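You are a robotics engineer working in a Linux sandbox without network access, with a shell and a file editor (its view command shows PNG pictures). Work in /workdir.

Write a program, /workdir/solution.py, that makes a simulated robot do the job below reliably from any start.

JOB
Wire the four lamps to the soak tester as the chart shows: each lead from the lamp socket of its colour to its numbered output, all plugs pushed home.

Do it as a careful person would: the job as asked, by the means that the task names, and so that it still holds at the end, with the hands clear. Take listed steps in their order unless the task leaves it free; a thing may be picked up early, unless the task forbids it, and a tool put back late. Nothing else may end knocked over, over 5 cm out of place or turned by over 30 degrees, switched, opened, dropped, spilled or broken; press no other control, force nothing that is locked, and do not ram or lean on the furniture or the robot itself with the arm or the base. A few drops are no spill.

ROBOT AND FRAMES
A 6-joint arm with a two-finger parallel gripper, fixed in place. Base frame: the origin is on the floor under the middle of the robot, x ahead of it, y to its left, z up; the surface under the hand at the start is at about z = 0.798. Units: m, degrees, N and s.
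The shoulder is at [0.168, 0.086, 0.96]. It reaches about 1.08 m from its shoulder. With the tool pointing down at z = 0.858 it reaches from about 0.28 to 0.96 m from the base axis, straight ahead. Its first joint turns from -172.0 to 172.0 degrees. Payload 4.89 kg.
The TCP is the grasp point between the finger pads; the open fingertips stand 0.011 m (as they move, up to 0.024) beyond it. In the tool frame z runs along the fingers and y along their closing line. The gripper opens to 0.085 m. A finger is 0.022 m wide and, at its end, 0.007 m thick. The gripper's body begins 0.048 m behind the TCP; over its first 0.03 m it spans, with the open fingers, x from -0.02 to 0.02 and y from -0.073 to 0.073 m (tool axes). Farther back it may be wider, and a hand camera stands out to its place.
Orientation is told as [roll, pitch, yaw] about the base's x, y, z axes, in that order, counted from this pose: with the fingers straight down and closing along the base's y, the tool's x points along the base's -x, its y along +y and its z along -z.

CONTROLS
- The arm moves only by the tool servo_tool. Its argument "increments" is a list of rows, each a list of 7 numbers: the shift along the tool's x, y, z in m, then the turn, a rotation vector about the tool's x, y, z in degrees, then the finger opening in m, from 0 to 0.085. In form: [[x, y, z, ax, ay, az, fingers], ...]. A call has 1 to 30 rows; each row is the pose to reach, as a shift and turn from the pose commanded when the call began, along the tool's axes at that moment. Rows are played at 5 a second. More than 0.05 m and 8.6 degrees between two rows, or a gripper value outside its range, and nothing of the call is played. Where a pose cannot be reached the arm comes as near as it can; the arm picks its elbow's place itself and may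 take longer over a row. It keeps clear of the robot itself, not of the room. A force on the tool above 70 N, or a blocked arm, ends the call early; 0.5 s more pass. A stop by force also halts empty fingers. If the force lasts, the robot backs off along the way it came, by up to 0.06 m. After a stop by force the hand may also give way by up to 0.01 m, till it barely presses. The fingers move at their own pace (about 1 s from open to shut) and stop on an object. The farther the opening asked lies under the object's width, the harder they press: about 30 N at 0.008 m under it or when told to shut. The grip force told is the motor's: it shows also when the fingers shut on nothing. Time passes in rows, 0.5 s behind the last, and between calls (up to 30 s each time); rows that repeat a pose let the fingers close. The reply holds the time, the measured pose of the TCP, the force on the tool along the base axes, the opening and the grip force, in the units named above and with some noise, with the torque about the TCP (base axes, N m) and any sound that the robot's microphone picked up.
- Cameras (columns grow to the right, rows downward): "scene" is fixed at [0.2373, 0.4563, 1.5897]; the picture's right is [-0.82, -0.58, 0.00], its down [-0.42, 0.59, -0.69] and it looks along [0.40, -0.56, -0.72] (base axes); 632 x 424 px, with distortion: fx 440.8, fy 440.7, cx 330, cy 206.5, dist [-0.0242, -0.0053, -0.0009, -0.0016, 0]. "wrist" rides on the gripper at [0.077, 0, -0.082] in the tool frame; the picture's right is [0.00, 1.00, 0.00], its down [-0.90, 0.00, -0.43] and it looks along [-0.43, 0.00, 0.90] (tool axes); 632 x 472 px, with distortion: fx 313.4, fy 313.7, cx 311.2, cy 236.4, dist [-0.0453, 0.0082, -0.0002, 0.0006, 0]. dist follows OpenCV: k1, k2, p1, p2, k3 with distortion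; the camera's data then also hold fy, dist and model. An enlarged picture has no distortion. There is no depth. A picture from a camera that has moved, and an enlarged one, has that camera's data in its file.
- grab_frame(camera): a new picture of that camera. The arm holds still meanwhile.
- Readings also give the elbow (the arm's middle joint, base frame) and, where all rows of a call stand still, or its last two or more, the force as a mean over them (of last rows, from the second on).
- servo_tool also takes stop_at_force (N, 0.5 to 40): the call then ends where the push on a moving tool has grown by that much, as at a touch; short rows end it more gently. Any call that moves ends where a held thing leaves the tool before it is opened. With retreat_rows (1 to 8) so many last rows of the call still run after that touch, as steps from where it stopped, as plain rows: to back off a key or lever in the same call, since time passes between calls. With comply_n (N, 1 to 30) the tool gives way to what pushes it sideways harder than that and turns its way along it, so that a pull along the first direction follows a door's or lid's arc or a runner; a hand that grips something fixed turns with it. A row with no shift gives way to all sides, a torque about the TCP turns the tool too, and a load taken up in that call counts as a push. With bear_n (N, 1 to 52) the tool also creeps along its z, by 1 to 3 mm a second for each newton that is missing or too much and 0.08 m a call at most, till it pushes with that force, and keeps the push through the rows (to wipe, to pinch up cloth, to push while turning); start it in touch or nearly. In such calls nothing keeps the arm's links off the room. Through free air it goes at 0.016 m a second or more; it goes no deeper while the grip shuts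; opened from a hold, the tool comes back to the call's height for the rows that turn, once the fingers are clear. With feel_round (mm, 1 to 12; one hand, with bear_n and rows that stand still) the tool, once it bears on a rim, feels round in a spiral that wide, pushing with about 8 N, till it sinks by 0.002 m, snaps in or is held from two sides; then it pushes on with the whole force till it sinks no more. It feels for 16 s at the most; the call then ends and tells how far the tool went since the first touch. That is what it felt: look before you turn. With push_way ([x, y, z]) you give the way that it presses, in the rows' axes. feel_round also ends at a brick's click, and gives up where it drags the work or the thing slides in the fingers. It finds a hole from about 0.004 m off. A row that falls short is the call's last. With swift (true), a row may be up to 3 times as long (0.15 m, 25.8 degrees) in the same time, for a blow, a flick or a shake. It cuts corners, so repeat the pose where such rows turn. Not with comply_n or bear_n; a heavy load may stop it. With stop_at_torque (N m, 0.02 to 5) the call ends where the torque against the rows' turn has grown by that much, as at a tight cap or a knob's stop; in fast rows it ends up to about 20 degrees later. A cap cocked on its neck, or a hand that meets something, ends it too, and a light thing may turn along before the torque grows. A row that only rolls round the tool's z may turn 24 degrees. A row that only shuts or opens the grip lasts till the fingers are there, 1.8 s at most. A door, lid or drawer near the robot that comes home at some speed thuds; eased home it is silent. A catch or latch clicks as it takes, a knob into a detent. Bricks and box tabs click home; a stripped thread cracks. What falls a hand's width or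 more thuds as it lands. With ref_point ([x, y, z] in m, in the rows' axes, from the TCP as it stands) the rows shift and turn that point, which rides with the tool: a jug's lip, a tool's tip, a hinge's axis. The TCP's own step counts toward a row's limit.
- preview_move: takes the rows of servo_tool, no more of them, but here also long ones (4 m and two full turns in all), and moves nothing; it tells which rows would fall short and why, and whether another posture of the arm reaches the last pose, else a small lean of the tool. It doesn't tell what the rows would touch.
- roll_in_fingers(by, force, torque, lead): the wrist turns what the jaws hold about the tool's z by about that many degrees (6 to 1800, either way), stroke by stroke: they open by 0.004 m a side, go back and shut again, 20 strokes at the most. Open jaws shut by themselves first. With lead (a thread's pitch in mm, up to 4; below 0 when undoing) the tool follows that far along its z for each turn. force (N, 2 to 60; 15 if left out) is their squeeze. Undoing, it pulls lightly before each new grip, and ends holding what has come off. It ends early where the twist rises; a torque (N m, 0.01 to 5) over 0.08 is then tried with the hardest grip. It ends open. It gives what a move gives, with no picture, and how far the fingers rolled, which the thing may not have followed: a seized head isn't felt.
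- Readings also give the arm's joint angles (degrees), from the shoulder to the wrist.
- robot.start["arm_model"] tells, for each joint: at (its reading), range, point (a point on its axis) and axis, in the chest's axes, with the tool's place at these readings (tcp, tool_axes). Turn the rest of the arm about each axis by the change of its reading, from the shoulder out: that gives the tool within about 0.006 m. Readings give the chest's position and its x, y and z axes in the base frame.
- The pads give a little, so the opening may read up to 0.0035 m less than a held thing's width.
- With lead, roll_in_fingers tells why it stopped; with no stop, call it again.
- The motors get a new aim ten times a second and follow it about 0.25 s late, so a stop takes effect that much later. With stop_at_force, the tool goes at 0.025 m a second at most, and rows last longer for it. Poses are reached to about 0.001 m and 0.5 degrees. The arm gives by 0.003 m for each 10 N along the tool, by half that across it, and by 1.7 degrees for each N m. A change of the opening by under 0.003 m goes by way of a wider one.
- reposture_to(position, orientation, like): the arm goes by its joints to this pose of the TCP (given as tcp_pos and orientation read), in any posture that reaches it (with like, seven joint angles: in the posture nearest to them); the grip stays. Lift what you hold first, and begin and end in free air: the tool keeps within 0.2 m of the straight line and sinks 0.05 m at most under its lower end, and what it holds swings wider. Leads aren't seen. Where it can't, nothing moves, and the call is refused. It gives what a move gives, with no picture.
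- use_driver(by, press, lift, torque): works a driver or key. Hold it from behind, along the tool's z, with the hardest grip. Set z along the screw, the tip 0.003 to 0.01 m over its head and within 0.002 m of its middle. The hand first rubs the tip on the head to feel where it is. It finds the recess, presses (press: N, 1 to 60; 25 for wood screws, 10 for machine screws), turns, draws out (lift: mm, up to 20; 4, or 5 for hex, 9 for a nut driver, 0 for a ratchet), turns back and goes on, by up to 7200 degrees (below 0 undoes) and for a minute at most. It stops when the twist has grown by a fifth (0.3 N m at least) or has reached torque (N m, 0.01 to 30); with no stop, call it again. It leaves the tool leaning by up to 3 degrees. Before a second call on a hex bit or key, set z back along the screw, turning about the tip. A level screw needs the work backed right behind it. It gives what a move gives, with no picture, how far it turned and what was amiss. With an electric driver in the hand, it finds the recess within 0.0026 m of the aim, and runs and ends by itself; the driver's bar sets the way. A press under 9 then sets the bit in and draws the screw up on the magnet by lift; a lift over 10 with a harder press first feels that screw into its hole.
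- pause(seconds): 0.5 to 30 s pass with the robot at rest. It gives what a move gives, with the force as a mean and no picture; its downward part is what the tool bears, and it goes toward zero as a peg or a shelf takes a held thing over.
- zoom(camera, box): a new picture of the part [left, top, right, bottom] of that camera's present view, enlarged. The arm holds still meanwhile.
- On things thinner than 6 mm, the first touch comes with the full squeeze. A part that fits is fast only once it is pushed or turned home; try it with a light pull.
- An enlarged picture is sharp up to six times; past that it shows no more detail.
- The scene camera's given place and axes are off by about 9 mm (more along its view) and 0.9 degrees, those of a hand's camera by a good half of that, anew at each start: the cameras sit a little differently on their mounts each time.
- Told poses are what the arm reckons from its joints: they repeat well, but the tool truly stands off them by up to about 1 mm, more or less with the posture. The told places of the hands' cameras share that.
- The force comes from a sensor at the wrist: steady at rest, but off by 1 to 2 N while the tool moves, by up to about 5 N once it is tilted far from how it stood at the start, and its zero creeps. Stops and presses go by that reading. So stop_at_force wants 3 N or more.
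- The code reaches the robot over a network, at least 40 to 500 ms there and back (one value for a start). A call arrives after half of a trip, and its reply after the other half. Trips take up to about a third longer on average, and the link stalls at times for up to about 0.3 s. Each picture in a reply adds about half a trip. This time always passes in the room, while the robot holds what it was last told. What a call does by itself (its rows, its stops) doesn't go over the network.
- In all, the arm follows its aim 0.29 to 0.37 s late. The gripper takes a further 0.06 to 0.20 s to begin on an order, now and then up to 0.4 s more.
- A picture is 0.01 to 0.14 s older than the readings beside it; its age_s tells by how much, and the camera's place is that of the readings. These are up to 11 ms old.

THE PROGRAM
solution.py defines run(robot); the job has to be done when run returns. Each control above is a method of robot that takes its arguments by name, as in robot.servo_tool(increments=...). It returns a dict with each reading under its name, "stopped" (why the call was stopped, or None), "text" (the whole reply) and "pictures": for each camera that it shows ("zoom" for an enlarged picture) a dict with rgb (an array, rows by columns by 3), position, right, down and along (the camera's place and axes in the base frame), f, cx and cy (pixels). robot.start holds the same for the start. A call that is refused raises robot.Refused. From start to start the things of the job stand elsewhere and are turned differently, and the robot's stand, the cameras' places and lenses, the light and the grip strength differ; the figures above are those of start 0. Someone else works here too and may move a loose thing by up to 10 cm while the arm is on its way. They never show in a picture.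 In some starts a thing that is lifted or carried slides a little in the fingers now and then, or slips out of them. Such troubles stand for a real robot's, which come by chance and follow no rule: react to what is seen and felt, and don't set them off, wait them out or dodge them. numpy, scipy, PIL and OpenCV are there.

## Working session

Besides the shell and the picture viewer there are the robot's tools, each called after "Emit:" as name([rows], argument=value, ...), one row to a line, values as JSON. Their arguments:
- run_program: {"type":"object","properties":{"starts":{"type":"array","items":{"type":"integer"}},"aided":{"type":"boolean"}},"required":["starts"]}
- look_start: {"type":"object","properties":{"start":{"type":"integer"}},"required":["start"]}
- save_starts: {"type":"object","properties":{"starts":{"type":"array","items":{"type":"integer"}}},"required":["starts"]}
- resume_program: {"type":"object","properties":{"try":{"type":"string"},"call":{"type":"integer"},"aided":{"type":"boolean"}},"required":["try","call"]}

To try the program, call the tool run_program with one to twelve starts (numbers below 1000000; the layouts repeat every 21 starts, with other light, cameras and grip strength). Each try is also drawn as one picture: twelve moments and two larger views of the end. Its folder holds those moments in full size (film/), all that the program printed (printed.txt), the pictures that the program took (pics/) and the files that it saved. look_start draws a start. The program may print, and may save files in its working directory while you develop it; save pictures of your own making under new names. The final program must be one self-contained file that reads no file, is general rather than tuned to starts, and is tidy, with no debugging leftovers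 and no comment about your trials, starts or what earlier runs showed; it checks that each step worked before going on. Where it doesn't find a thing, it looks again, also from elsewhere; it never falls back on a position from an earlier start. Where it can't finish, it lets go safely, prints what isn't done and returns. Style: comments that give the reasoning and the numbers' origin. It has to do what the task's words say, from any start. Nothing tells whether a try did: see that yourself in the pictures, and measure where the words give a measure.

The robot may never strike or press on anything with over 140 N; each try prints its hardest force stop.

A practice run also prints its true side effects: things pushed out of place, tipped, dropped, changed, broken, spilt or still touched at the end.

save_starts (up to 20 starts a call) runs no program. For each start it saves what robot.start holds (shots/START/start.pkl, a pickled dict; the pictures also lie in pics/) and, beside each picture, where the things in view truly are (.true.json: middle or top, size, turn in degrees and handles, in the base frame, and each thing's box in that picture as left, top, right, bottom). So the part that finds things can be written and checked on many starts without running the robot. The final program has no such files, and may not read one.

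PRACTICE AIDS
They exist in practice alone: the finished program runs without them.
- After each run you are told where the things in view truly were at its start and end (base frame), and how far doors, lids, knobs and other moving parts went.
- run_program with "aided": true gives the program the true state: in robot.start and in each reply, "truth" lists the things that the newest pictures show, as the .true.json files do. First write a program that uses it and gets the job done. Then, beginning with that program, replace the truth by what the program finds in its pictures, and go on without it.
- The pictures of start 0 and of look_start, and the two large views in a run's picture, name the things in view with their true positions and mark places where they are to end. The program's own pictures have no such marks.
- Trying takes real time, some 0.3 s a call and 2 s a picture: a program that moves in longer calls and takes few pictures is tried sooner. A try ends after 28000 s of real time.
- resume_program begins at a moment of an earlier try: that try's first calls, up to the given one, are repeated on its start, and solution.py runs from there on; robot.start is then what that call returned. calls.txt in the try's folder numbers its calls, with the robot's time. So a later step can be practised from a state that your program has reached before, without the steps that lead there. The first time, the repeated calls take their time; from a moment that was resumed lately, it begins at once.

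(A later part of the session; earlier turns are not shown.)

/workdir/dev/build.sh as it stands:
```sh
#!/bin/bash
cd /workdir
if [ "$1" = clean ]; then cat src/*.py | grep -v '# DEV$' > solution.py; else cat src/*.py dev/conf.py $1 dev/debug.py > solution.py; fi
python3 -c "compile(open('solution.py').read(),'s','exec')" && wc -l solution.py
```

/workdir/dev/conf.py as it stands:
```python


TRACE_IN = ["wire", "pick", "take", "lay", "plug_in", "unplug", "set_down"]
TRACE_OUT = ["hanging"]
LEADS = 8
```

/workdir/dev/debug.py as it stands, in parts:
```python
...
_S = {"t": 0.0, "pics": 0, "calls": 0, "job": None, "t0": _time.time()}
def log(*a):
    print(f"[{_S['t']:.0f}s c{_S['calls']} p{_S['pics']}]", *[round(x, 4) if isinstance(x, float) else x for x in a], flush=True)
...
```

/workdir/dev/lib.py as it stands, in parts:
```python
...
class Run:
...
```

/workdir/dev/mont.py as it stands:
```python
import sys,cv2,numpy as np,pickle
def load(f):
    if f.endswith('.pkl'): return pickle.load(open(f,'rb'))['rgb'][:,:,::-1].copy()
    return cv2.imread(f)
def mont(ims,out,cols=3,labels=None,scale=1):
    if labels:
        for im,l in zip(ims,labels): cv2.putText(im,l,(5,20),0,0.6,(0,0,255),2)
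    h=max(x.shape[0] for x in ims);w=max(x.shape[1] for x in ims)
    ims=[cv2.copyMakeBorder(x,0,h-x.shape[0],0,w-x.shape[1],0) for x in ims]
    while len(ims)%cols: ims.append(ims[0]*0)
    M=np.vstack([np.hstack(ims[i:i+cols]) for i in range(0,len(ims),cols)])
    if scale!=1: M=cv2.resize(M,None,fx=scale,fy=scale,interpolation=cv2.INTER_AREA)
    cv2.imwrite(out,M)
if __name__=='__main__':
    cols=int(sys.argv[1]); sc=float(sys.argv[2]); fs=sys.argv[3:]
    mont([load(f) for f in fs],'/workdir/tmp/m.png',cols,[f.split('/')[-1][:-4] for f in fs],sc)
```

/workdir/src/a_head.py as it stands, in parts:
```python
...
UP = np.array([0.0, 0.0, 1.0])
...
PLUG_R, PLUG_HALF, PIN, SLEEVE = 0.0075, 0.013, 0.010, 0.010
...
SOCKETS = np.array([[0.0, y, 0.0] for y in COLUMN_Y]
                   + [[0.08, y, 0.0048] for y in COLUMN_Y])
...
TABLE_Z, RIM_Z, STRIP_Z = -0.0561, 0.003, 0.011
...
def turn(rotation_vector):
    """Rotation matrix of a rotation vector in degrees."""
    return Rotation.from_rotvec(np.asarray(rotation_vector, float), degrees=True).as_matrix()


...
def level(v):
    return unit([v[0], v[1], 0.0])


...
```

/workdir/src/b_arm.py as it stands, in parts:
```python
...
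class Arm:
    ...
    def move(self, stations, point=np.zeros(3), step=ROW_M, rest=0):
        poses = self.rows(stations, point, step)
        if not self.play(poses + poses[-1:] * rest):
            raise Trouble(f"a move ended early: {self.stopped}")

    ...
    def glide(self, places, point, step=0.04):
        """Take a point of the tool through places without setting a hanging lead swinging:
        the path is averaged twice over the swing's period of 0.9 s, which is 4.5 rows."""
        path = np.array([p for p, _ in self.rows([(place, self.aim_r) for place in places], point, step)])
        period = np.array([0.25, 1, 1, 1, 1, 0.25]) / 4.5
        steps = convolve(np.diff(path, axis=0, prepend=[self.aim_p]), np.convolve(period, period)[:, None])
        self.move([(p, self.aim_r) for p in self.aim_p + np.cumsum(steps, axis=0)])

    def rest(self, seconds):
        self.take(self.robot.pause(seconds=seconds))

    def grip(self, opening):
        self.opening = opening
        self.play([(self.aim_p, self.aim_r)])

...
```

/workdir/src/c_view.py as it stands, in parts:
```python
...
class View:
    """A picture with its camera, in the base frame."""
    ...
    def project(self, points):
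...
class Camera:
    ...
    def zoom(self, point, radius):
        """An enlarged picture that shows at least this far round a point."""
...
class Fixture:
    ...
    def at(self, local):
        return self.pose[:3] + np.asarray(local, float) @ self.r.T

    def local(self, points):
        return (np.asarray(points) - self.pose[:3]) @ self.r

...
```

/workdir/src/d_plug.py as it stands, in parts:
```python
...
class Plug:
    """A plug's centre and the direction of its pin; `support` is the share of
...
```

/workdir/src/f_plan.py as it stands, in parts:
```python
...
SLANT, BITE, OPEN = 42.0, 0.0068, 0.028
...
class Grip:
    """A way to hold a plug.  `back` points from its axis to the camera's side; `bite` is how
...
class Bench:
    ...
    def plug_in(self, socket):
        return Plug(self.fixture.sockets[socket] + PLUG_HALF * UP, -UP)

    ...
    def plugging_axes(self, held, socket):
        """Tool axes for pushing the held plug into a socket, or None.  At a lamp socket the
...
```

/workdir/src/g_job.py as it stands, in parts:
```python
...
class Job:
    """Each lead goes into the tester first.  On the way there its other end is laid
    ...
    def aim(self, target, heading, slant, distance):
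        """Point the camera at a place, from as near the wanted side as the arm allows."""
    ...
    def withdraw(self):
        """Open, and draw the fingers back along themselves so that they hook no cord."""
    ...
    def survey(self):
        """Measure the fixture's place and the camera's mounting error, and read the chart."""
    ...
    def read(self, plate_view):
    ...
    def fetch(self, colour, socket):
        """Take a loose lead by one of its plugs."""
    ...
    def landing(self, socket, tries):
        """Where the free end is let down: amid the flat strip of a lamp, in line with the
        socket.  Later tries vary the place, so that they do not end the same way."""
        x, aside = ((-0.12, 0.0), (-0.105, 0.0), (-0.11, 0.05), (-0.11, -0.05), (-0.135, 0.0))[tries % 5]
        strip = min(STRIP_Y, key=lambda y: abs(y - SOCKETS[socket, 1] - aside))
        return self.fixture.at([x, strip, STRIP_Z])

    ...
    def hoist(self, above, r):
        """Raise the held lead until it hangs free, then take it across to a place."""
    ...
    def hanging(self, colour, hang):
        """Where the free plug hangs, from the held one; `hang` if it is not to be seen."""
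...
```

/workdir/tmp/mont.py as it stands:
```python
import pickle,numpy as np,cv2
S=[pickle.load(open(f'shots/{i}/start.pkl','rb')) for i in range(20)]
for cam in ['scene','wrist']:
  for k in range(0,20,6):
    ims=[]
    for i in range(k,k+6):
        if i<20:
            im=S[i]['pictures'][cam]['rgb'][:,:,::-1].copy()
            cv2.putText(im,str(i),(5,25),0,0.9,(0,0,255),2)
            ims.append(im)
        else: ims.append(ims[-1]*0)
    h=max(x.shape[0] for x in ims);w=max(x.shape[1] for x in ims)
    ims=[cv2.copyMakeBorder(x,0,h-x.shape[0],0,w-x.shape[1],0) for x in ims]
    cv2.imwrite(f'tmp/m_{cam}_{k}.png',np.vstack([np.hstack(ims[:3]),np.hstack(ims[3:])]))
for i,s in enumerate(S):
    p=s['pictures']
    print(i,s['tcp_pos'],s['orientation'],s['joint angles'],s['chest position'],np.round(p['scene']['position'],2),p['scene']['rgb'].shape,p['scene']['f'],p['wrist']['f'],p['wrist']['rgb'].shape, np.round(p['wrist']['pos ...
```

```bash
cd /workdir; cat > dev/brief.sh <<'EOF'
#!/bin/bash
# brief.sh RUN : condensed log
grep -v "push \|ring \|> plug_in\|> pick\|heard: snap\|CAL\|CHART" /workdir/runs/$1/printed.txt | sed 's/held=\[[^]]*\]//; s/Plug(//g; s/Grip(//; s/  */ /g' | cut -c1-${2:-170}
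EOF
chmod +x dev/brief.sh; dev/brief.sh 013_start0 | grep -v "hanging\|> lay"
```

```text
[17s c11 p6] > wire 15
[28s c16 p8] > take c=[-0.12 0.283 -0.049] pin=[-0.982 -0.189 0. ] cost=0.0 42)
[61s c26 p10] held: slide -1.7 depth 1.7 y 0.2 tilt -1.3
[63s c28 p11] held: slide 0.2 depth 0.3 y 0.5 tilt -1.0
[76s c36 p12] free end [] []
[80s c38 p13] free end ['c=[ 0.109 -0.294 -0.049] pin=[-0.982 0.191 0. ] s=0.82)'] []
[80s c38 p13] > unplug 15
[85s c40 p13] > take c=[ 0.08 -0.21 0.018] pin=[ 0. 0. -1.] cost=0.0 42)
[91s c43 p13] SOUND heard: pop
[118s c51 p15] held: slide -0.2 depth 1.1 y -0.2 tilt 4.7
[120s c53 p16] held: slide 0.3 depth 0.4 y 0.4 tilt 0.6
[133s c61 p17] free end ['c=[-0.035 -0.244 -0.032] pin=[-0.75 0.618 0.235] s=0.79)'] ['TRUE c=[-0.034 -0.251 -0.037] yaw=156 tilt=90']
[137s c63 p18] free end ['c=[-0.031 -0.253 -0.047] pin=[-0.885 0.397 -0.243] s=0.60)'] ['TRUE c=[-0.034 -0.251 -0.037] yaw=156 tilt=90']
[137s c63 p18] > unplug 15
[142s c65 p18] > take c=[ 0.08 -0.21 0.018] pin=[ 0. 0. -1.] cost=0.0 42)
[148s c68 p18] SOUND heard: pop
[175s c76 p20] held: slide -0.5 depth -0.1 y -0.1 tilt -1.4
[188s c84 p21] free end ['c=[-0.028 -0.181 0.007] pin=[-0.395 0.919 0. ] s=0.86)'] ['TRUE c=[-0.028 -0.183 0.007] yaw=286 tilt=91']
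[195s c87 p22] > take c=[-0.028 -0.181 0.007] pin=[-0.404 0.914 -0.041] cost=2.6 45)
[204s c92 p23] held: slide -0.4 depth 2.2 y 0.9 tilt 5.8
Output 8: the plug sits badly in the fingers; trying again.
[206s c93 p23] > set_down
[218s c98 p24] free end ['c=[-0.074 -0.18 0.017] pin=[-0.611 0.76 0.222] s=0.81)'] ['TRUE c=[-0.071 -0.177 0.022] yaw=78 tilt=77']
[225s c101 p25] > take c=[-0.072 -0.176 0.022] pin=[-0.849 0.475 -0.231] cost=0.0 42)
[234s c106 p26] held: slide -0.3 depth 0.3 y 0.8 tilt 1.2
[247s c114 p27] > wire 14
[258s c119 p29] > take c=[-0.138 -0.292 -0.049] pin=[-0.998 0.059 0. ] cost=0.0 42)
[289s c129 p31] held: slide -1.7 depth 1.5 y 0.1 tilt -1.0
[291s c131 p32] held: slide -0.1 depth 0.1 y -0.0 tilt -0.7
[305s c139 p33] free end ['c=[-0.014 -0.357 -0.049] pin=[-0.915 0.403 0. ] s=0.68)', 'c=[-0.079 -0.369 -0.049] pin=[-0.999 -0.052 0. ] s=0.90)', 'c=[-0.17 -0.386 -0.049] 
[309s c141 p34] free end ['c=[-0.169 -0.384 -0.049] pin=[-0.999 -0.036 0. ] s=1.00)', 'c=[-0.078 -0.368 -0.049] pin=[-0.998 -0.065 0. ] s=0.73)', 'c=[-0.012 -0.349 -0.049
[309s c141 p34] > unplug 14
[314s c143 p34] > take c=[ 0.08 -0.15 0.018] pin=[ 0. 0. -1.] cost=0.0 42)
[319s c146 p34] SOUND heard: pop
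[346s c154 p36] held: slide -0.2 depth -0.8 y 0.5 tilt -0.7
[360s c162 p37] free end ['c=[-0.085 -0.173 0.014] pin=[-0.741 0.671 -0.025] s=0.61)', 'c=[-0.079 -0.369 -0.049] pin=[-0.998 -0.063 0. ] s=0.98)', 'c=[-0.17 -0.386 -0.049
[366s c165 p38] > take c=[-0.084 -0.166 0.018] pin=[-0.713 0.701 0. ] cost=0.0 42)
[376s c170 p39] held: slide -1.3 depth -0.1 y 0.7 tilt -2.0
[389s c178 p40] > wire 13
[400s c183 p42] > take c=[ 0.113 -0.316 -0.049] pin=[0.888 0.459 0. ] cost=0.0 42)
[432s c193 p44] held: slide -1.5 depth 1.9 y -0.1 tilt -0.8
[434s c195 p45] held: slide 0.1 depth -0.4 y -0.0 tilt -1.6
[448s c203 p46] free end ['c=[-0.105 -0.026 0.018] pin=[-0.456 0.89 0. ] s=0.72)', 'c=[-0.004 -0.215 -0.003] pin=[-0.148 -0.862 -0.485] s=0.74)', 'c=[-0.079 -0.369 -0.049
[455s c206 p47] > take c=[-0.104 -0.023 0.02 ] pin=[-0.616 0.745 -0.257] cost=0.0 42)
[464s c211 p48] held: slide -2.6 depth 1.3 y 0.8 tilt -1.1
[477s c219 p49] > wire 12
[489s c224 p51] > take c=[ 0.21 -0.384 -0.049] pin=[ 0.995 -0.099 0. ] cost=0.0 42)
[522s c234 p53] held: slide -0.4 depth 1.7 y 0.2 tilt -0.7
[524s c236 p54] held: slide -0.5 depth -0.0 y 0.1 tilt -0.8
[537s c244 p55] free end ['c=[-0.109 -0.049 0.02 ] pin=[-0.977 0.211 -0.007] s=0.68)'] ['TRUE c=[-0.112 -0.052 0.02 ] yaw=167 tilt=90']
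[544s c247 p56] > take c=[-0.113 -0.05 0.018] pin=[-0.973 0.23 0.013] cost=0.7 42)
[554s c252 p57] held: slide -1.0 depth -0.2 y 1.0 tilt -2.5
[567s c260 p58] > wire 11
[579s c265 p60] > take c=[-0.209 0.32 -0.049] pin=[-0.998 -0.061 0. ] cost=0.0 42)
[611s c275 p62] held: slide -1.0 depth 1.9 y 0.1 tilt -1.1
[613s c277 p63] held: slide 0.0 depth 0.2 y 0.1 tilt 0.1
[626s c285 p64] free end ['c=[-0.031 0.017 -0.027] pin=[-0.2 0.978 -0.051] s=0.69)'] ['TRUE c=[-0.031 0.016 -0.026] yaw=344 tilt=41']
[631s c287 p65] free end [] ['TRUE c=[-0.031 0.016 -0.026] yaw=344 tilt=41']
[631s c287 p65] > unplug 11
[636s c289 p65] > take c=[0.08 0.03 0.018] pin=[ 0. 0. -1.] cost=0.0 42)
[642s c292 p65] SOUND heard: pop
[668s c300 p67] held: slide -0.4 depth -0.4 y 0.1 tilt -0.7
[682s c308 p68] free end ['c=[-0.048 -0.006 0.009] pin=[-0.572 0.812 -0.115] s=0.84)'] ['TRUE c=[-0.048 -0. 0.015] yaw=300 tilt=90']
[689s c311 p69] > take c=[-0.056 -0.001 0.01 ] pin=[-0.718 0.69 -0.096] cost=4.1 42)
[699s c316 p70] held: slide -1.9 depth 7.7 y 1.1 tilt 15.7
Output 4: the plug sits badly in the fingers; trying again.
[700s c317 p70] > set_down
[712s c322 p71] free end ['c=[-0.088 -0.037 0.018] pin=[-0.941 0.338 0. ] s=0.92)'] ['TRUE c=[-0.088 -0.037 0.02 ] yaw=345 tilt=89']
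[719s c325 p72] > take c=[-0.089 -0.035 0.018] pin=[-0.949 0.316 0. ] cost=0.0 42)
[729s c330 p73] held: slide -1.5 depth 1.5 y 1.1 tilt -1.0
[742s c338 p74] > wire 10
[754s c343 p76] > take c=[-0.203 0.375 -0.049] pin=[-0.999 -0.043 0. ] cost=0.0 42)
[786s c353 p78] held: slide -1.6 depth 2.3 y 0.5 tilt -0.4
[788s c355 p79] held: slide -0.2 depth -0.0 y 0.4 tilt -1.1
[802s c363 p80] free end [] ['TRUE c=[-0.075 -0.009 -0.031] yaw=15 tilt=58']
[806s c365 p81] free end [] ['TRUE c=[-0.075 -0.009 -0.031] yaw=15 tilt=58']
[806s c365 p81] > unplug 10
[810s c367 p81] > take c=[0.08 0.09 0.018] pin=[ 0. 0. -1.] cost=0.0 42)
[816s c370 p81] SOUND heard: pop
[843s c378 p83] held: slide -0.1 depth -0.6 y 0.2 tilt -1.1
[856s c386 p84] free end ['c=[-0.073 0.083 0.018] pin=[-0.855 0.519 0. ] s=0.70)'] ['TRUE c=[-0.074 0.082 0.02 ] yaw=330 tilt=90']
[863s c389 p85] > take c=[-0.074 0.084 0.018] pin=[-0.862 0.507 0. ] cost=0.0 42)
[873s c394 p86] held: slide -1.2 depth 0.4 y 1.1 tilt -2.1
[886s c402 p87] > wire 9
[898s c407 p89] > take c=[-0.057 0.426 -0.049] pin=[-0.978 -0.209 0. ] cost=0.0 42)
[930s c417 p91] held: slide -1.6 depth 1.6 y -0.1 tilt -0.6
[932s c419 p92] held: slide -0.4 depth 0.1 y 0.0 tilt 0.2
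[946s c427 p93] free end ['c=[-0.104 0.122 0.01 ] pin=[-0.81 0.587 -0.011] s=0.53)'] []
Output 2: there is no room for the fingers at the orange plug; trying again.
[960s c434 p95] free end ['c=[-0.105 0.12 0.009] pin=[-0.655 0.745 0.13 ] s=0.52)'] []
Output 2: there is no room for the fingers at the orange plug; trying again.
[969s c439 p96] > unplug 9
[975s c441 p96] > take c=[0.08 0.15 0.018] pin=[ 0. 0. -1.] cost=0.0 42)
[981s c444 p96] SOUND heard: pop
[1008s c452 p98] held: slide -0.4 depth -0.4 y 0.2 tilt -0.5
[1022s c460 p99] free end ['c=[-0.114 0.121 0.011] pin=[-0.551 0.807 0.214] s=0.51)'] []
Output 2: there is no room for the fingers at the orange plug; trying again.
[1036s c467 p101] free end ['c=[-0.112 0.122 0.012] pin=[-0.662 0.733 0.153] s=0.67)'] []
Output 2: there is no room for the fingers at the orange plug; trying again.
[1046s c472 p102] > unplug 9
[1051s c474 p102] > take c=[0.08 0.15 0.018] pin=[ 0. 0. -1.] cost=0.0 42)
[1057s c477 p102] SOUND heard: pop
[1084s c485 p104] held: slide -0.8 depth -0.7 y 0.1 tilt -1.5
[1098s c493 p105] free end ['c=[-0.08 0.185 0.015] pin=[-0.525 0.847 -0.079] s=0.80)'] []
[1105s c496 p106] > take c=[-0.079 0.189 0.019] pin=[-0.468 0.882 0.05 ] cost=0.0 42)
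[1115s c501 p107] held: slide -1.1 depth -1.0 y 1.0 tilt -4.6
[1117s c503 p108] held: slide 0.1 depth 0.4 y 1.2 tilt 0.6
[1130s c511 p109] > wire 8
[1141s c516 p111] > take c=[ 0.123 -0.444 -0.049] pin=[0.998 0.055 0. ] cost=0.0 42)
[1176s c526 p113] held: slide -0.4 depth 1.3 y -0.2 tilt 1.7
[1190s c534 p114] free end ['c=[-0.121 0.208 0.018] pin=[-0.79 0.613 0. ] s=1.00)'] []
[1196s c537 p115] > take c=[-0.122 0.209 0.018] pin=[-0.849 0.528 0. ] cost=0.0 42)
Output 1: the plug is no longer between the pads; trying again.
[1208s c543 p116] > set_down
[1220s c548 p117] free end ['c=[-0.092 0.145 0.018] pin=[-0.672 0.74 0. ] s=0.70)'] []
[1227s c551 p118] > take c=[-0.092 0.15 0.018] pin=[-0.791 0.612 0. ] cost=0.0 42)
[1237s c556 p119] held: slide -2.8 depth 0.6 y 1.3 tilt -11.0
[1239s c558 p120] held: slide 0.3 depth 0.3 y 1.3 tilt 0.7
[1252s c566 p121] END real 1913
```

View /workdir/runs/013_start0/film.png

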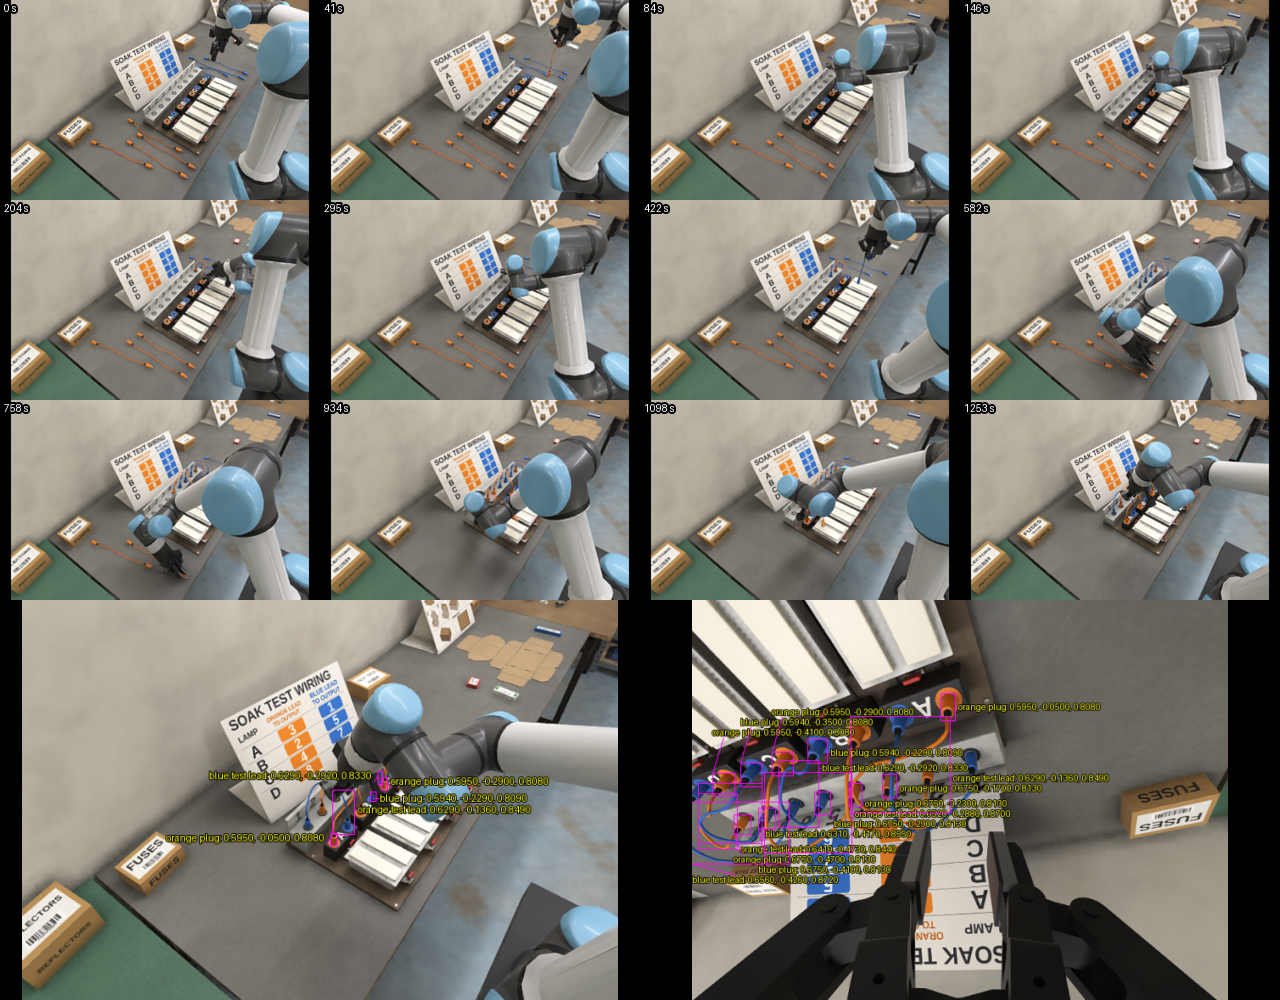

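```bash
cd /workdir && cat > dev/pics.py <<'EOF'
exec(open('/workdir/dev/lib.py').read())
# pics.py RUN cols scale n n n ...   (or RUN:n)
d=sys.argv[1]; cols=int(sys.argv[2]); sc=float(sys.argv[3]); ims=[];lab=[]
for a in sys.argv[4:]:
    dd,n=(a.split(':') if ':' in a else (d,a))
    R=Run(dd); ims.append(cv2.imread(R.files[int(n)-1])); lab.append(a)
mont(ims,'/workdir/tmp/m.png',cols,lab,sc)
EOF
python3 dev/pics.py 013_start0 4 0.62 12 13 17 21 33 37 46 55 64 68 80 84 93 99 105 114
```

```text
(no output)
```

View /workdir/tmp/m.png

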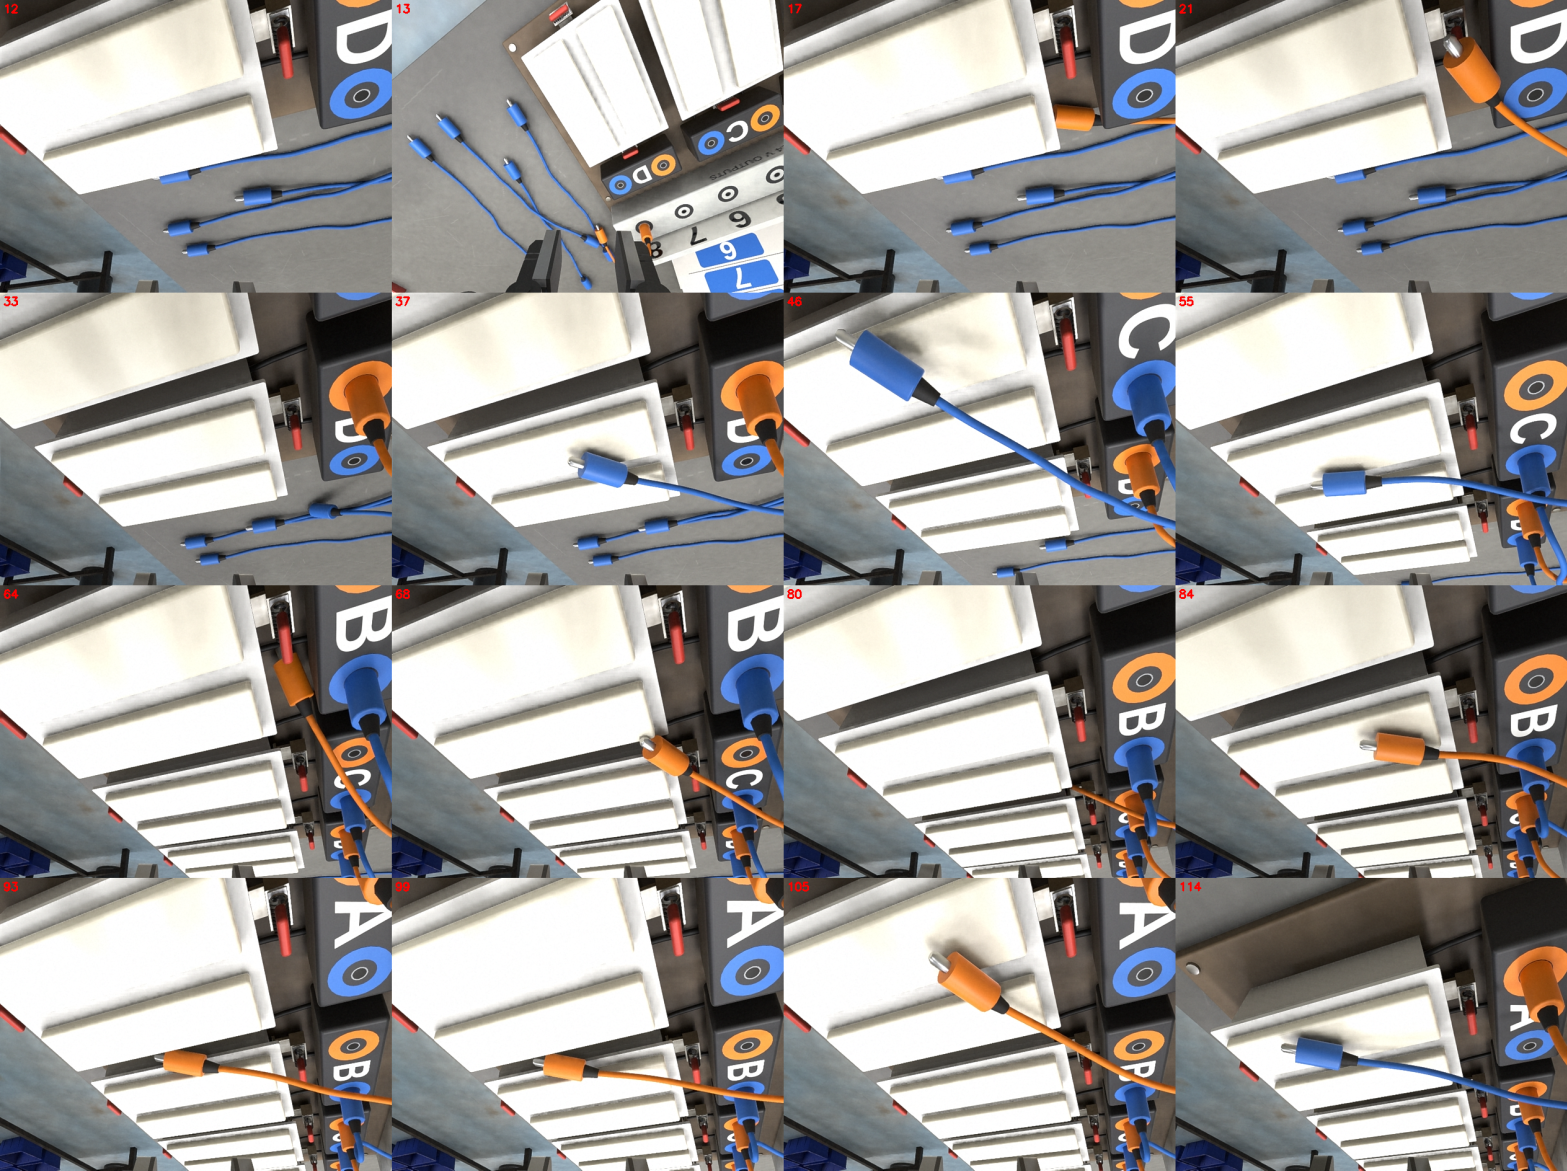

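```bash
cd /workdir && cat > dev/land.py <<'EOF'
exec(open('/workdir/dev/lib.py').read())
for d in sorted(glob.glob('/workdir/runs/'+sys.argv[1]+'_*')):
    R=Run(d); lines=open(d+'/printed.txt').read().splitlines(); cur=None; print(d)
    for l in lines:
        m=re.search(r'> lay (\w+) (\d+) \[(.*?)\]',l)
        if m: cur=[m[2],R.fx.local(np.array(m[3].split(),float)),None]
        m=re.search(r'< hanging \[(.*?)\]',l)
        if m and cur: cur[2]=np.array(m[1].split(),float)@R.fx.r
        if 'free end' in l and cur:
            t=re.search(r'TRUE c=\[(.*?)\]',l) or re.search(r'Plug\(c=\[(.*?)\]',l)
            pin=re.search(r'pin=\[(.*?)\]',l)
            c=np.array(t[1].split(),float) if t else np.full(3,np.nan)
            hd=np.degrees(np.arctan2(*np.array(pin[1].split(),float)[1::-1])) if pin else np.nan
            print(l.split(']')[0].split()[-1],'out',cur[0],'target',(cur[1][:2]*1e3).round(),'hang',(cur[2]*1e3).round(),'-> x %.0f dy %.0f z %.0f heading %.0f'%(c[0]*1e3,(c[1]-cur[1][1])*1e3,c[2]*1e3,hd)); cur=None
EOF
python3 dev/land.py 013; dev/brief.sh 013_start6 200 | tail -42 | head -22
```

```text
/workdir/runs/013_start0
p12 out 15 target [-120. -205.] hang [  33.  -52. -216.] -> x nan dy nan z nan heading nan
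p17 out 15 target [-105. -205.] hang [  33.  -51. -218.] -> x -34 dy -46 z -37 heading 141
p21 out 15 target [-110. -155.] hang [  33.  -50. -221.] -> x -28 dy -28 z 7 heading 113
p33 out 14 target [-120. -155.] hang [  29.  -53. -216.] -> x -14 dy -202 z -49 heading 156
p37 out 14 target [-105. -155.] hang [  17.  -48. -210.] -> x -83 dy -13 z 20 heading 138
p46 out 13 target [-120.  -85.] hang [  15.  -41. -206.] -> x -105 dy 59 z 18 heading 117
p55 out 12 target [-120.  -35.] hang [  19.  -56. -210.] -> x -112 dy -17 z 20 heading 168
p64 out 11 target [-120.   35.] hang [  27.  -39. -209.] -> x -31 dy -19 z -26 heading 102
p68 out 11 target [-105.   35.] hang [  23.  -50. -207.] -> x -48 dy -35 z 15 heading 125
p80 out 10 target [-120.   85.] hang [  47.  -43. -217.] -> x -75 dy -94 z -31 heading nan
p84 out 10 target [-105.   85.] hang [  27.  -54. -222.] -> x -74 dy -3 z 20 heading 149
p93 out 9 target [-120.  155.] hang [  27.  -46. -207.] -> x -104 dy -33 z 10 heading 144
p99 out 9 target [-105.  155.] hang [  21.  -52. -212.] -> x -114 dy -34 z 11 heading 124
p105 out 9 target [-110.  205.] hang [  18.  -53. -216.] -> x -80 dy -20 z 15 heading 122
p114 out 8 target [-120.  205.] hang [  21.  -54. -210.] -> x -121 dy 3 z 18 heading 142
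/workdir/runs/013_start1
p11 out 15 target [-120. -205.] hang [  33.  -53. -216.] -> x -37 dy -97 z -49 heading 162
p15 out 15 target [-105. -205.] hang [  21.  -52. -217.] -> x -69 dy -9 z 19 heading 130
p23 out 14 target [-120. -155.] hang [  33.  -55. -219.] -> x -80 dy -182 z -49 heading 174
p29 out 14 target [-105. -155.] hang [  19.  -53. -218.] -> x -88 dy -6 z 19 heading 133
p37 out 13 target [-120.  -85.] hang [  22.  -60. -214.] -> x -2 dy -35 z -23 heading -178
p41 out 13 target [-105.  -85.] hang [  23.  -55. -214.] -> x -46 dy -29 z 21 heading -176
p47 out 13 target [-110.  -35.] hang [  22.  -56. -216.] -> x -52 dy -19 z 19 heading 119
p56 out 12 target [-120.  -35.] hang [  28.  -55. -216.] -> x -102 dy -0 z 18 heading 147
p64 out 11 target [-120.   35.] hang [  52.  -33. -218.] -> x -48 dy -48 z -30 heading -81
p68 out 11 target [-105.   35.] hang [  39.  -35. -213.] -> x -42 dy -30 z 14 heading 129
p77 out 10 target [-120.   85.] hang [  10.  -72. -214.] -> x -41 dy 2 z -28 heading 128
p81 out 10 target [-105.   85.] hang [  23.  -53. -215.] -> x -37 dy -1 z -16 heading 114
p85 out 10 target [-110.  155.] hang [  19.  -46. -204.] -> x -41 dy -69 z -27 heading 128
p90 out 10 target [-110.   35.] hang [  17.  -48. -204.] -> x -89 dy -8 z 21 heading 135
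p99 out 10 target [-135.   85.] hang [ -10.  -55. -210.] -> x -106 dy -5 z 24 heading 123
p109 out 9 target [-120.  155.] hang [  49.  -34. -208.] -> x -36 dy -9 z 21 heading 162
p117 out 8 target [-120.  205.] hang [  10.  -60. -213.] -> x -109 dy -6 z 18 heading 140
/workdir/runs/013_start4
p12 out 15 target [-120. -205.] hang [  32.  -57. -215.] -> x nan dy nan z nan heading nan
p16 out 15 target [-105. -205.] hang [  30.  -52. -215.] -> x nan dy nan z nan heading nan
p20 out 15 target [-110. -155.] hang [  29.  -55. -219.] -> x -30 dy -30 z 6 heading 114
p26 out 15 target [-110. -205.] hang [  27.  -53. -216.] -> x -6 dy -49 z -37 heading nan
p30 out 15 target [-135. -205.] hang [  27.  -52. -216.] -> x -2 dy -91 z -38 heading 148
p34 out 15 target [-120. -205.] hang [  27.  -53. -216.] -> x -58 dy -12 z 20 heading 132
p42 out 14 target [-120. -155.] hang [  28.  -52. -210.] -> x -19 dy -169 z -49 heading 138
p46 out 14 target [-105. -155.] hang [  22.  -56. -216.] -> x -86 dy -5 z 19 heading 133
p55 out 13 target [-120.  -85.] hang [  37.  -26. -210.] -> x -13 dy -36 z -23 heading 176
p59 out 13 target [-105.  -85.] hang [  23.  -50. -211.] -> x -106 dy -26 z -32 heading 175
p63 out 13 target [-110.  -35.] hang [  10.  -50. -214.] -> x -72 dy -18 z 19 heading 132
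p72 out 12 target [-120.  -35.] hang [  24.  -52. -210.] -> x -110 dy -3 z 19 heading 146
p93 out 11 target [-105.   35.] hang [  45.  -43. -212.] -> x -54 dy 14 z 22 heading nan
p103 out 11 target [-110.   85.] hang [  32.  -45. -220.] -> x -86 dy -179 z 24 heading 119
p154 out 8 target [-120.  205.] hang [  61.  -35. -205.] -> x nan dy nan z nan heading nan
p164 out 8 target [-105.  205.] hang [  26.  -60. -222.] -> x nan dy nan z nan heading nan
/workdir/runs/013_start6
p12 out 15 target [-120. -205.] hang [  35.  -63. -215.] -> x -27 dy -101 z -49 heading 177
p16 out 15 target [-105. -205.] hang [  21.  -50. -220.] -> x -74 dy -14 z 19 heading 137
p24 out 14 target [-120. -155.] hang [  24.  -59. -210.] -> x -91 dy 4 z 19 heading 133
p32 out 13 target [-120.  -85.] hang [  24.  -59. -215.] -> x -31 dy -14 z -27 heading -148
p36 out 13 target [-105.  -85.] hang [  16.  -52. -210.] -> x -41 dy -32 z 16 heading 125
p45 out 12 target [-120.  -35.] hang [  21.  -54. -210.] -> x -116 dy -6 z 13 heading 152
p53 out 12 target [-105.  -35.] hang [  13.  -57. -222.] -> x -79 dy 6 z 18 heading 127
 self.plug_in(colour, socket)
 ~~~~~~~~~~~~^^^^^^^^^^^^^^^^
 File "solution.py", line 1482, in outer
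 out = inner(self, *a, **k)
 File "solution.py", line 1316, in plug_in
 mouth, r = self.line_up(colour, socket)
 ~~~~~~~~~~~~^^^^^^^^^^^^^^^^
 File "solution.py", line 1288, in line_up
 raise Trouble("the plug is no longer between the pads")
<run_path>.Trouble: the plug is no longer between the pads


Traceback (most recent call last):
 File "solution.py", line 1496, in run
 try: _run(_Robot(robot))
 ~~~~^^^^^^^^^^^^^^^
 File "solution.py", line 1435, in run
 job.wire(output)
```

```bash
cd /workdir && dev/brief.sh 013_start6 200 | grep -v "^ \|^$" | sed -n '/wire 12/,/END/p' | grep -v "hanging"; python3 dev/pics.py 013_start6 4 0.62 41 45 46 47 53 55 56 57; python3 -c "import mujoco; print(mujoco.__version__)"; pip list 2>/dev/null | head -30
```

```text
[366s c178 p40] > wire 12
[376s c183 p42] > take c=[ 0.196 -0.414 -0.049] pin=[ 0.999 -0.047 0. ] cost=0.0 42)
[379s c185 p42] > lay blue 12 [ 0.574 -0.094 0.806]
[408s c193 p44] held: slide -0.5 depth 1.4 y 0.0 tilt -0.7
[420s c201 p45] free end ['c=[-0.116 -0.041 0.013] pin=[-0.885 0.462 -0.066] s=0.70)'] []
[427s c204 p46] > take c=[-0.113 -0.035 0.019] pin=[-0.849 0.528 0.024] cost=0.0 42)
Output 5: the plug is no longer between the pads; trying again.
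[438s c210 p47] > set_down
[449s c215 p48] free end ['c=[-0.437 -0.226 -0.049] pin=[-0.071 0.998 0. ] s=0.51)'] []
[453s c217 p49] free end ['c=[-0.089 0.027 -0.001] pin=[-0.54 0.791 -0.287] s=1.00)'] []
[453s c217 p49] > unplug 12
[458s c219 p49] > take c=[ 0.08 -0.03 0.018] pin=[ 0. 0. -1.] cost=0.0 42)
[463s c222 p49] SOUND heard: pop
[463s c222 p49] > lay blue 12 [ 0.589 -0.094 0.806]
[489s c230 p51] held: slide -0.9 depth -0.3 y -0.0 tilt -4.3
[490s c232 p52] held: slide 0.6 depth -0.1 y 0.2 tilt 0.5
[503s c240 p53] free end ['c=[-0.079 -0.029 0.018] pin=[-0.412 0.551 -0.726] s=0.85)'] []
[509s c243 p54] > take c=[-0.075 -0.023 0.018] pin=[-0.527 0.85 0. ] cost=0.0 42)
[518s c248 p55] held: slide 1.9 depth -12.0 y -0.5 tilt -24.4
[520s c250 p56] held: slide -7.3 depth 5.2 y 0.8 tilt -7.9
Output 5: the plug is no longer between the pads; trying again.
[523s c253 p57] > set_down
[531s c256 p57] STOP stopped in row 2: the force on the tool passed its limit at 70 N (the readings are from after the stop); the commanded pose is now the measured one
[531s c256 p57] END real 795
3.10.0
```

View /workdir/tmp/m.png

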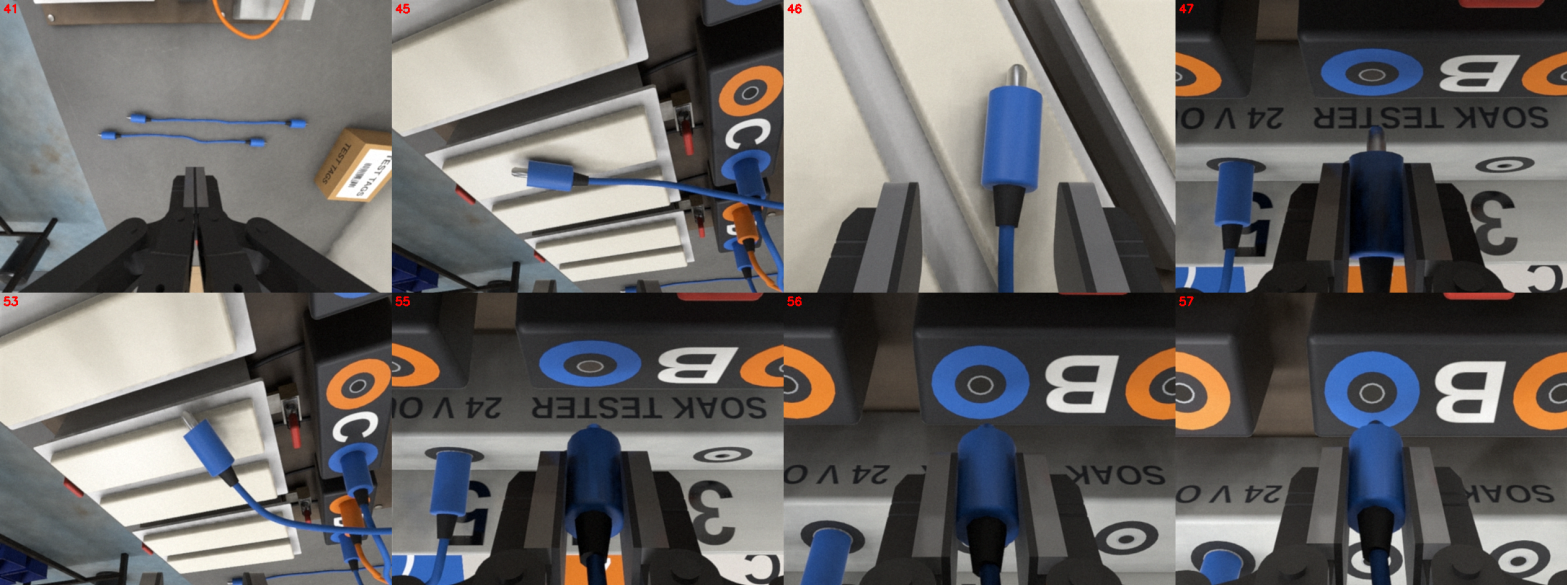

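View /workdir/runs/013_start6/film.png

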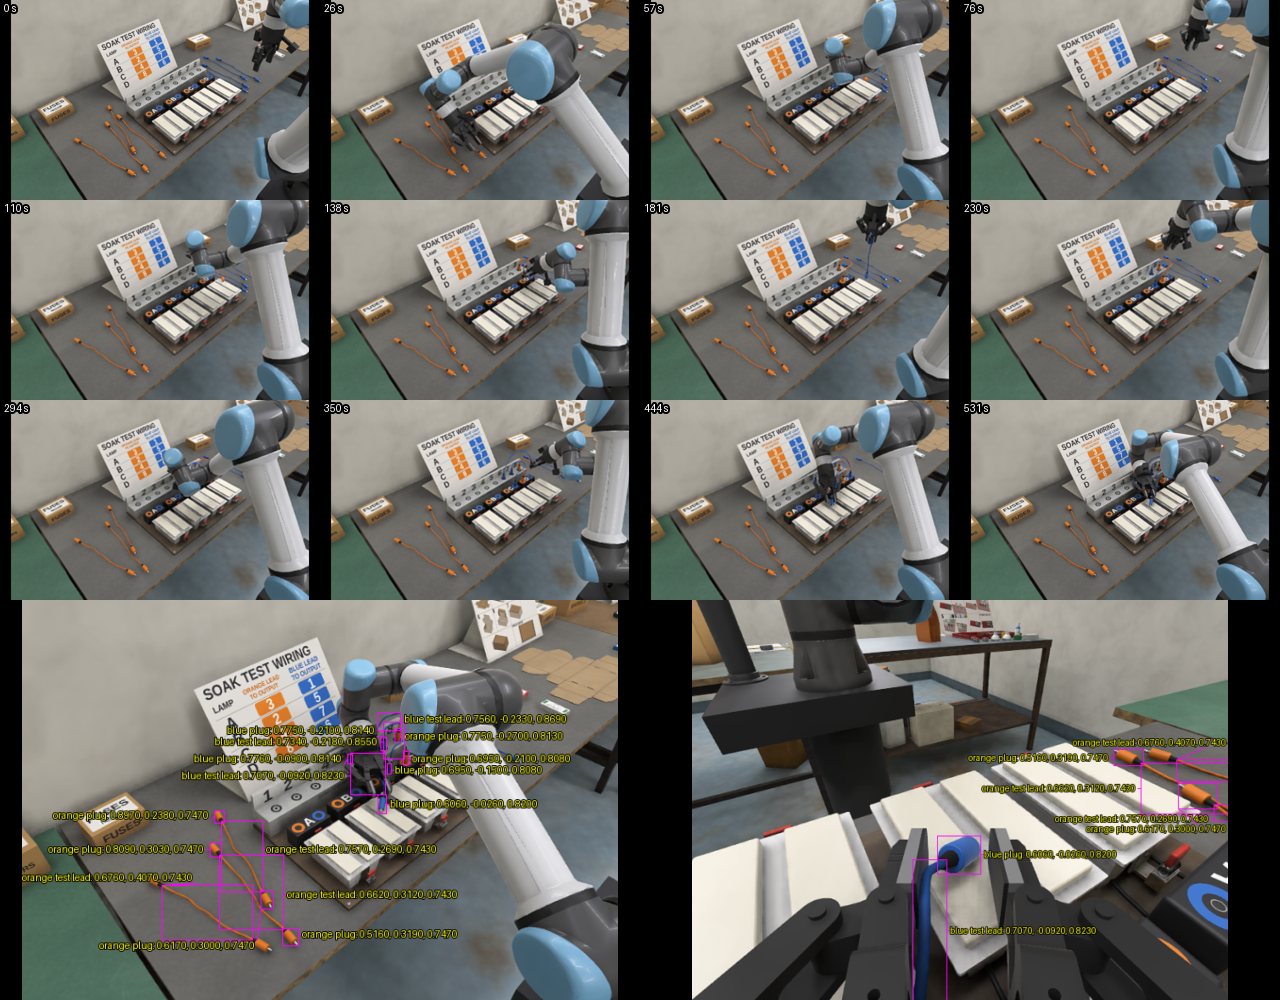

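```bash
cd /workdir && cat > dev/e9.py <<'EOF'


def run(robot):
    job = Job(robot); _S["job"] = job
    job.survey(); arm, fx, bench = job.arm, job.fixture, job.bench
    S = View(robot.start["pictures"]["scene"])
    for T, colour in ((14, "blue"), (11, "orange")):
        mouth = fx.sockets[T]; target = job.landing(T, 0)
        def snap(name):
            half = 80
            u, v = S.project(target + 0.08 * fx.x + 0.06 * UP - 0.03 * fx.y); hv = half * 424 / 632; u = np.clip(u, half, 632 - half); v = np.clip(v, hv, 424 - hv)
            r = robot.zoom(camera="scene", box=[int(x) for x in (u - half, v - hv, u + half, v + hv)])
            free = [t for t in r["truth"] if colour + " plug" in t["name"] and abs(fx.local(t["centre"])[1]) < 0.27 and fx.local(t["centre"])[0] < 0.04 and t["centre"][2] < 0.85]
            log("SNAP", name, [(((np.array(t["centre"]) - target) @ fx.r * 1e3).round(), (t["yaw"] - 90 - fx.pose[3]) % 180 // 1, t["tilt"]) for t in free])
        try:
            job.fetch(colour, T)
        except Trouble as e:
            log(e); continue
        centre = job.held.centre
        final = job.plugging_axes(T); heading = level(final[:, 2])
        def leaning(degrees): return turn(np.cross(UP, heading) * degrees) @ final
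        r, hang = leaning(30), 0.058 * heading - 0.21 * UP
        job.hoist(np.r_[(target - hang)[:2], fx.pose[2] + job.CARRY_Z], r)
        arm.rest(9.0)
        hang = job.hanging(colour, hang)
        down = target + (PLUG_HALF + PIN - 0.003) * UP - hang
        arm.glide([np.r_[down[:2], down[2] + 0.02], down], centre, step=0.012); snap("down")
        tipped = target + 0.11 * fx.x + 0.2 * UP + 0.5 * (down - target) * [1, 1, 0]
        for name, st in (("tipped", (tipped, r)), ("wp2", (mouth + 0.12 * UP - 0.02 * fx.x, leaning(15))), ("final", (mouth + 0.06 * UP, final))):
            arm.move([st], centre, step=0.02); snap(name)
        w = job.withdraw; job.withdraw = lambda: None
        job.plug_in(colour, T); snap("home"); job.withdraw = w
        arm.grip(OPEN); snap("open"); job.withdraw(); snap("withdrawn")
        job.aim(fx.at([-0.085, SOCKETS[T, 1], STRIP_Z]), -110, 48, 0.2); snap("aimed")
EOF
dev/build.sh dev/e9.py
```

```text
1531 solution.py
```

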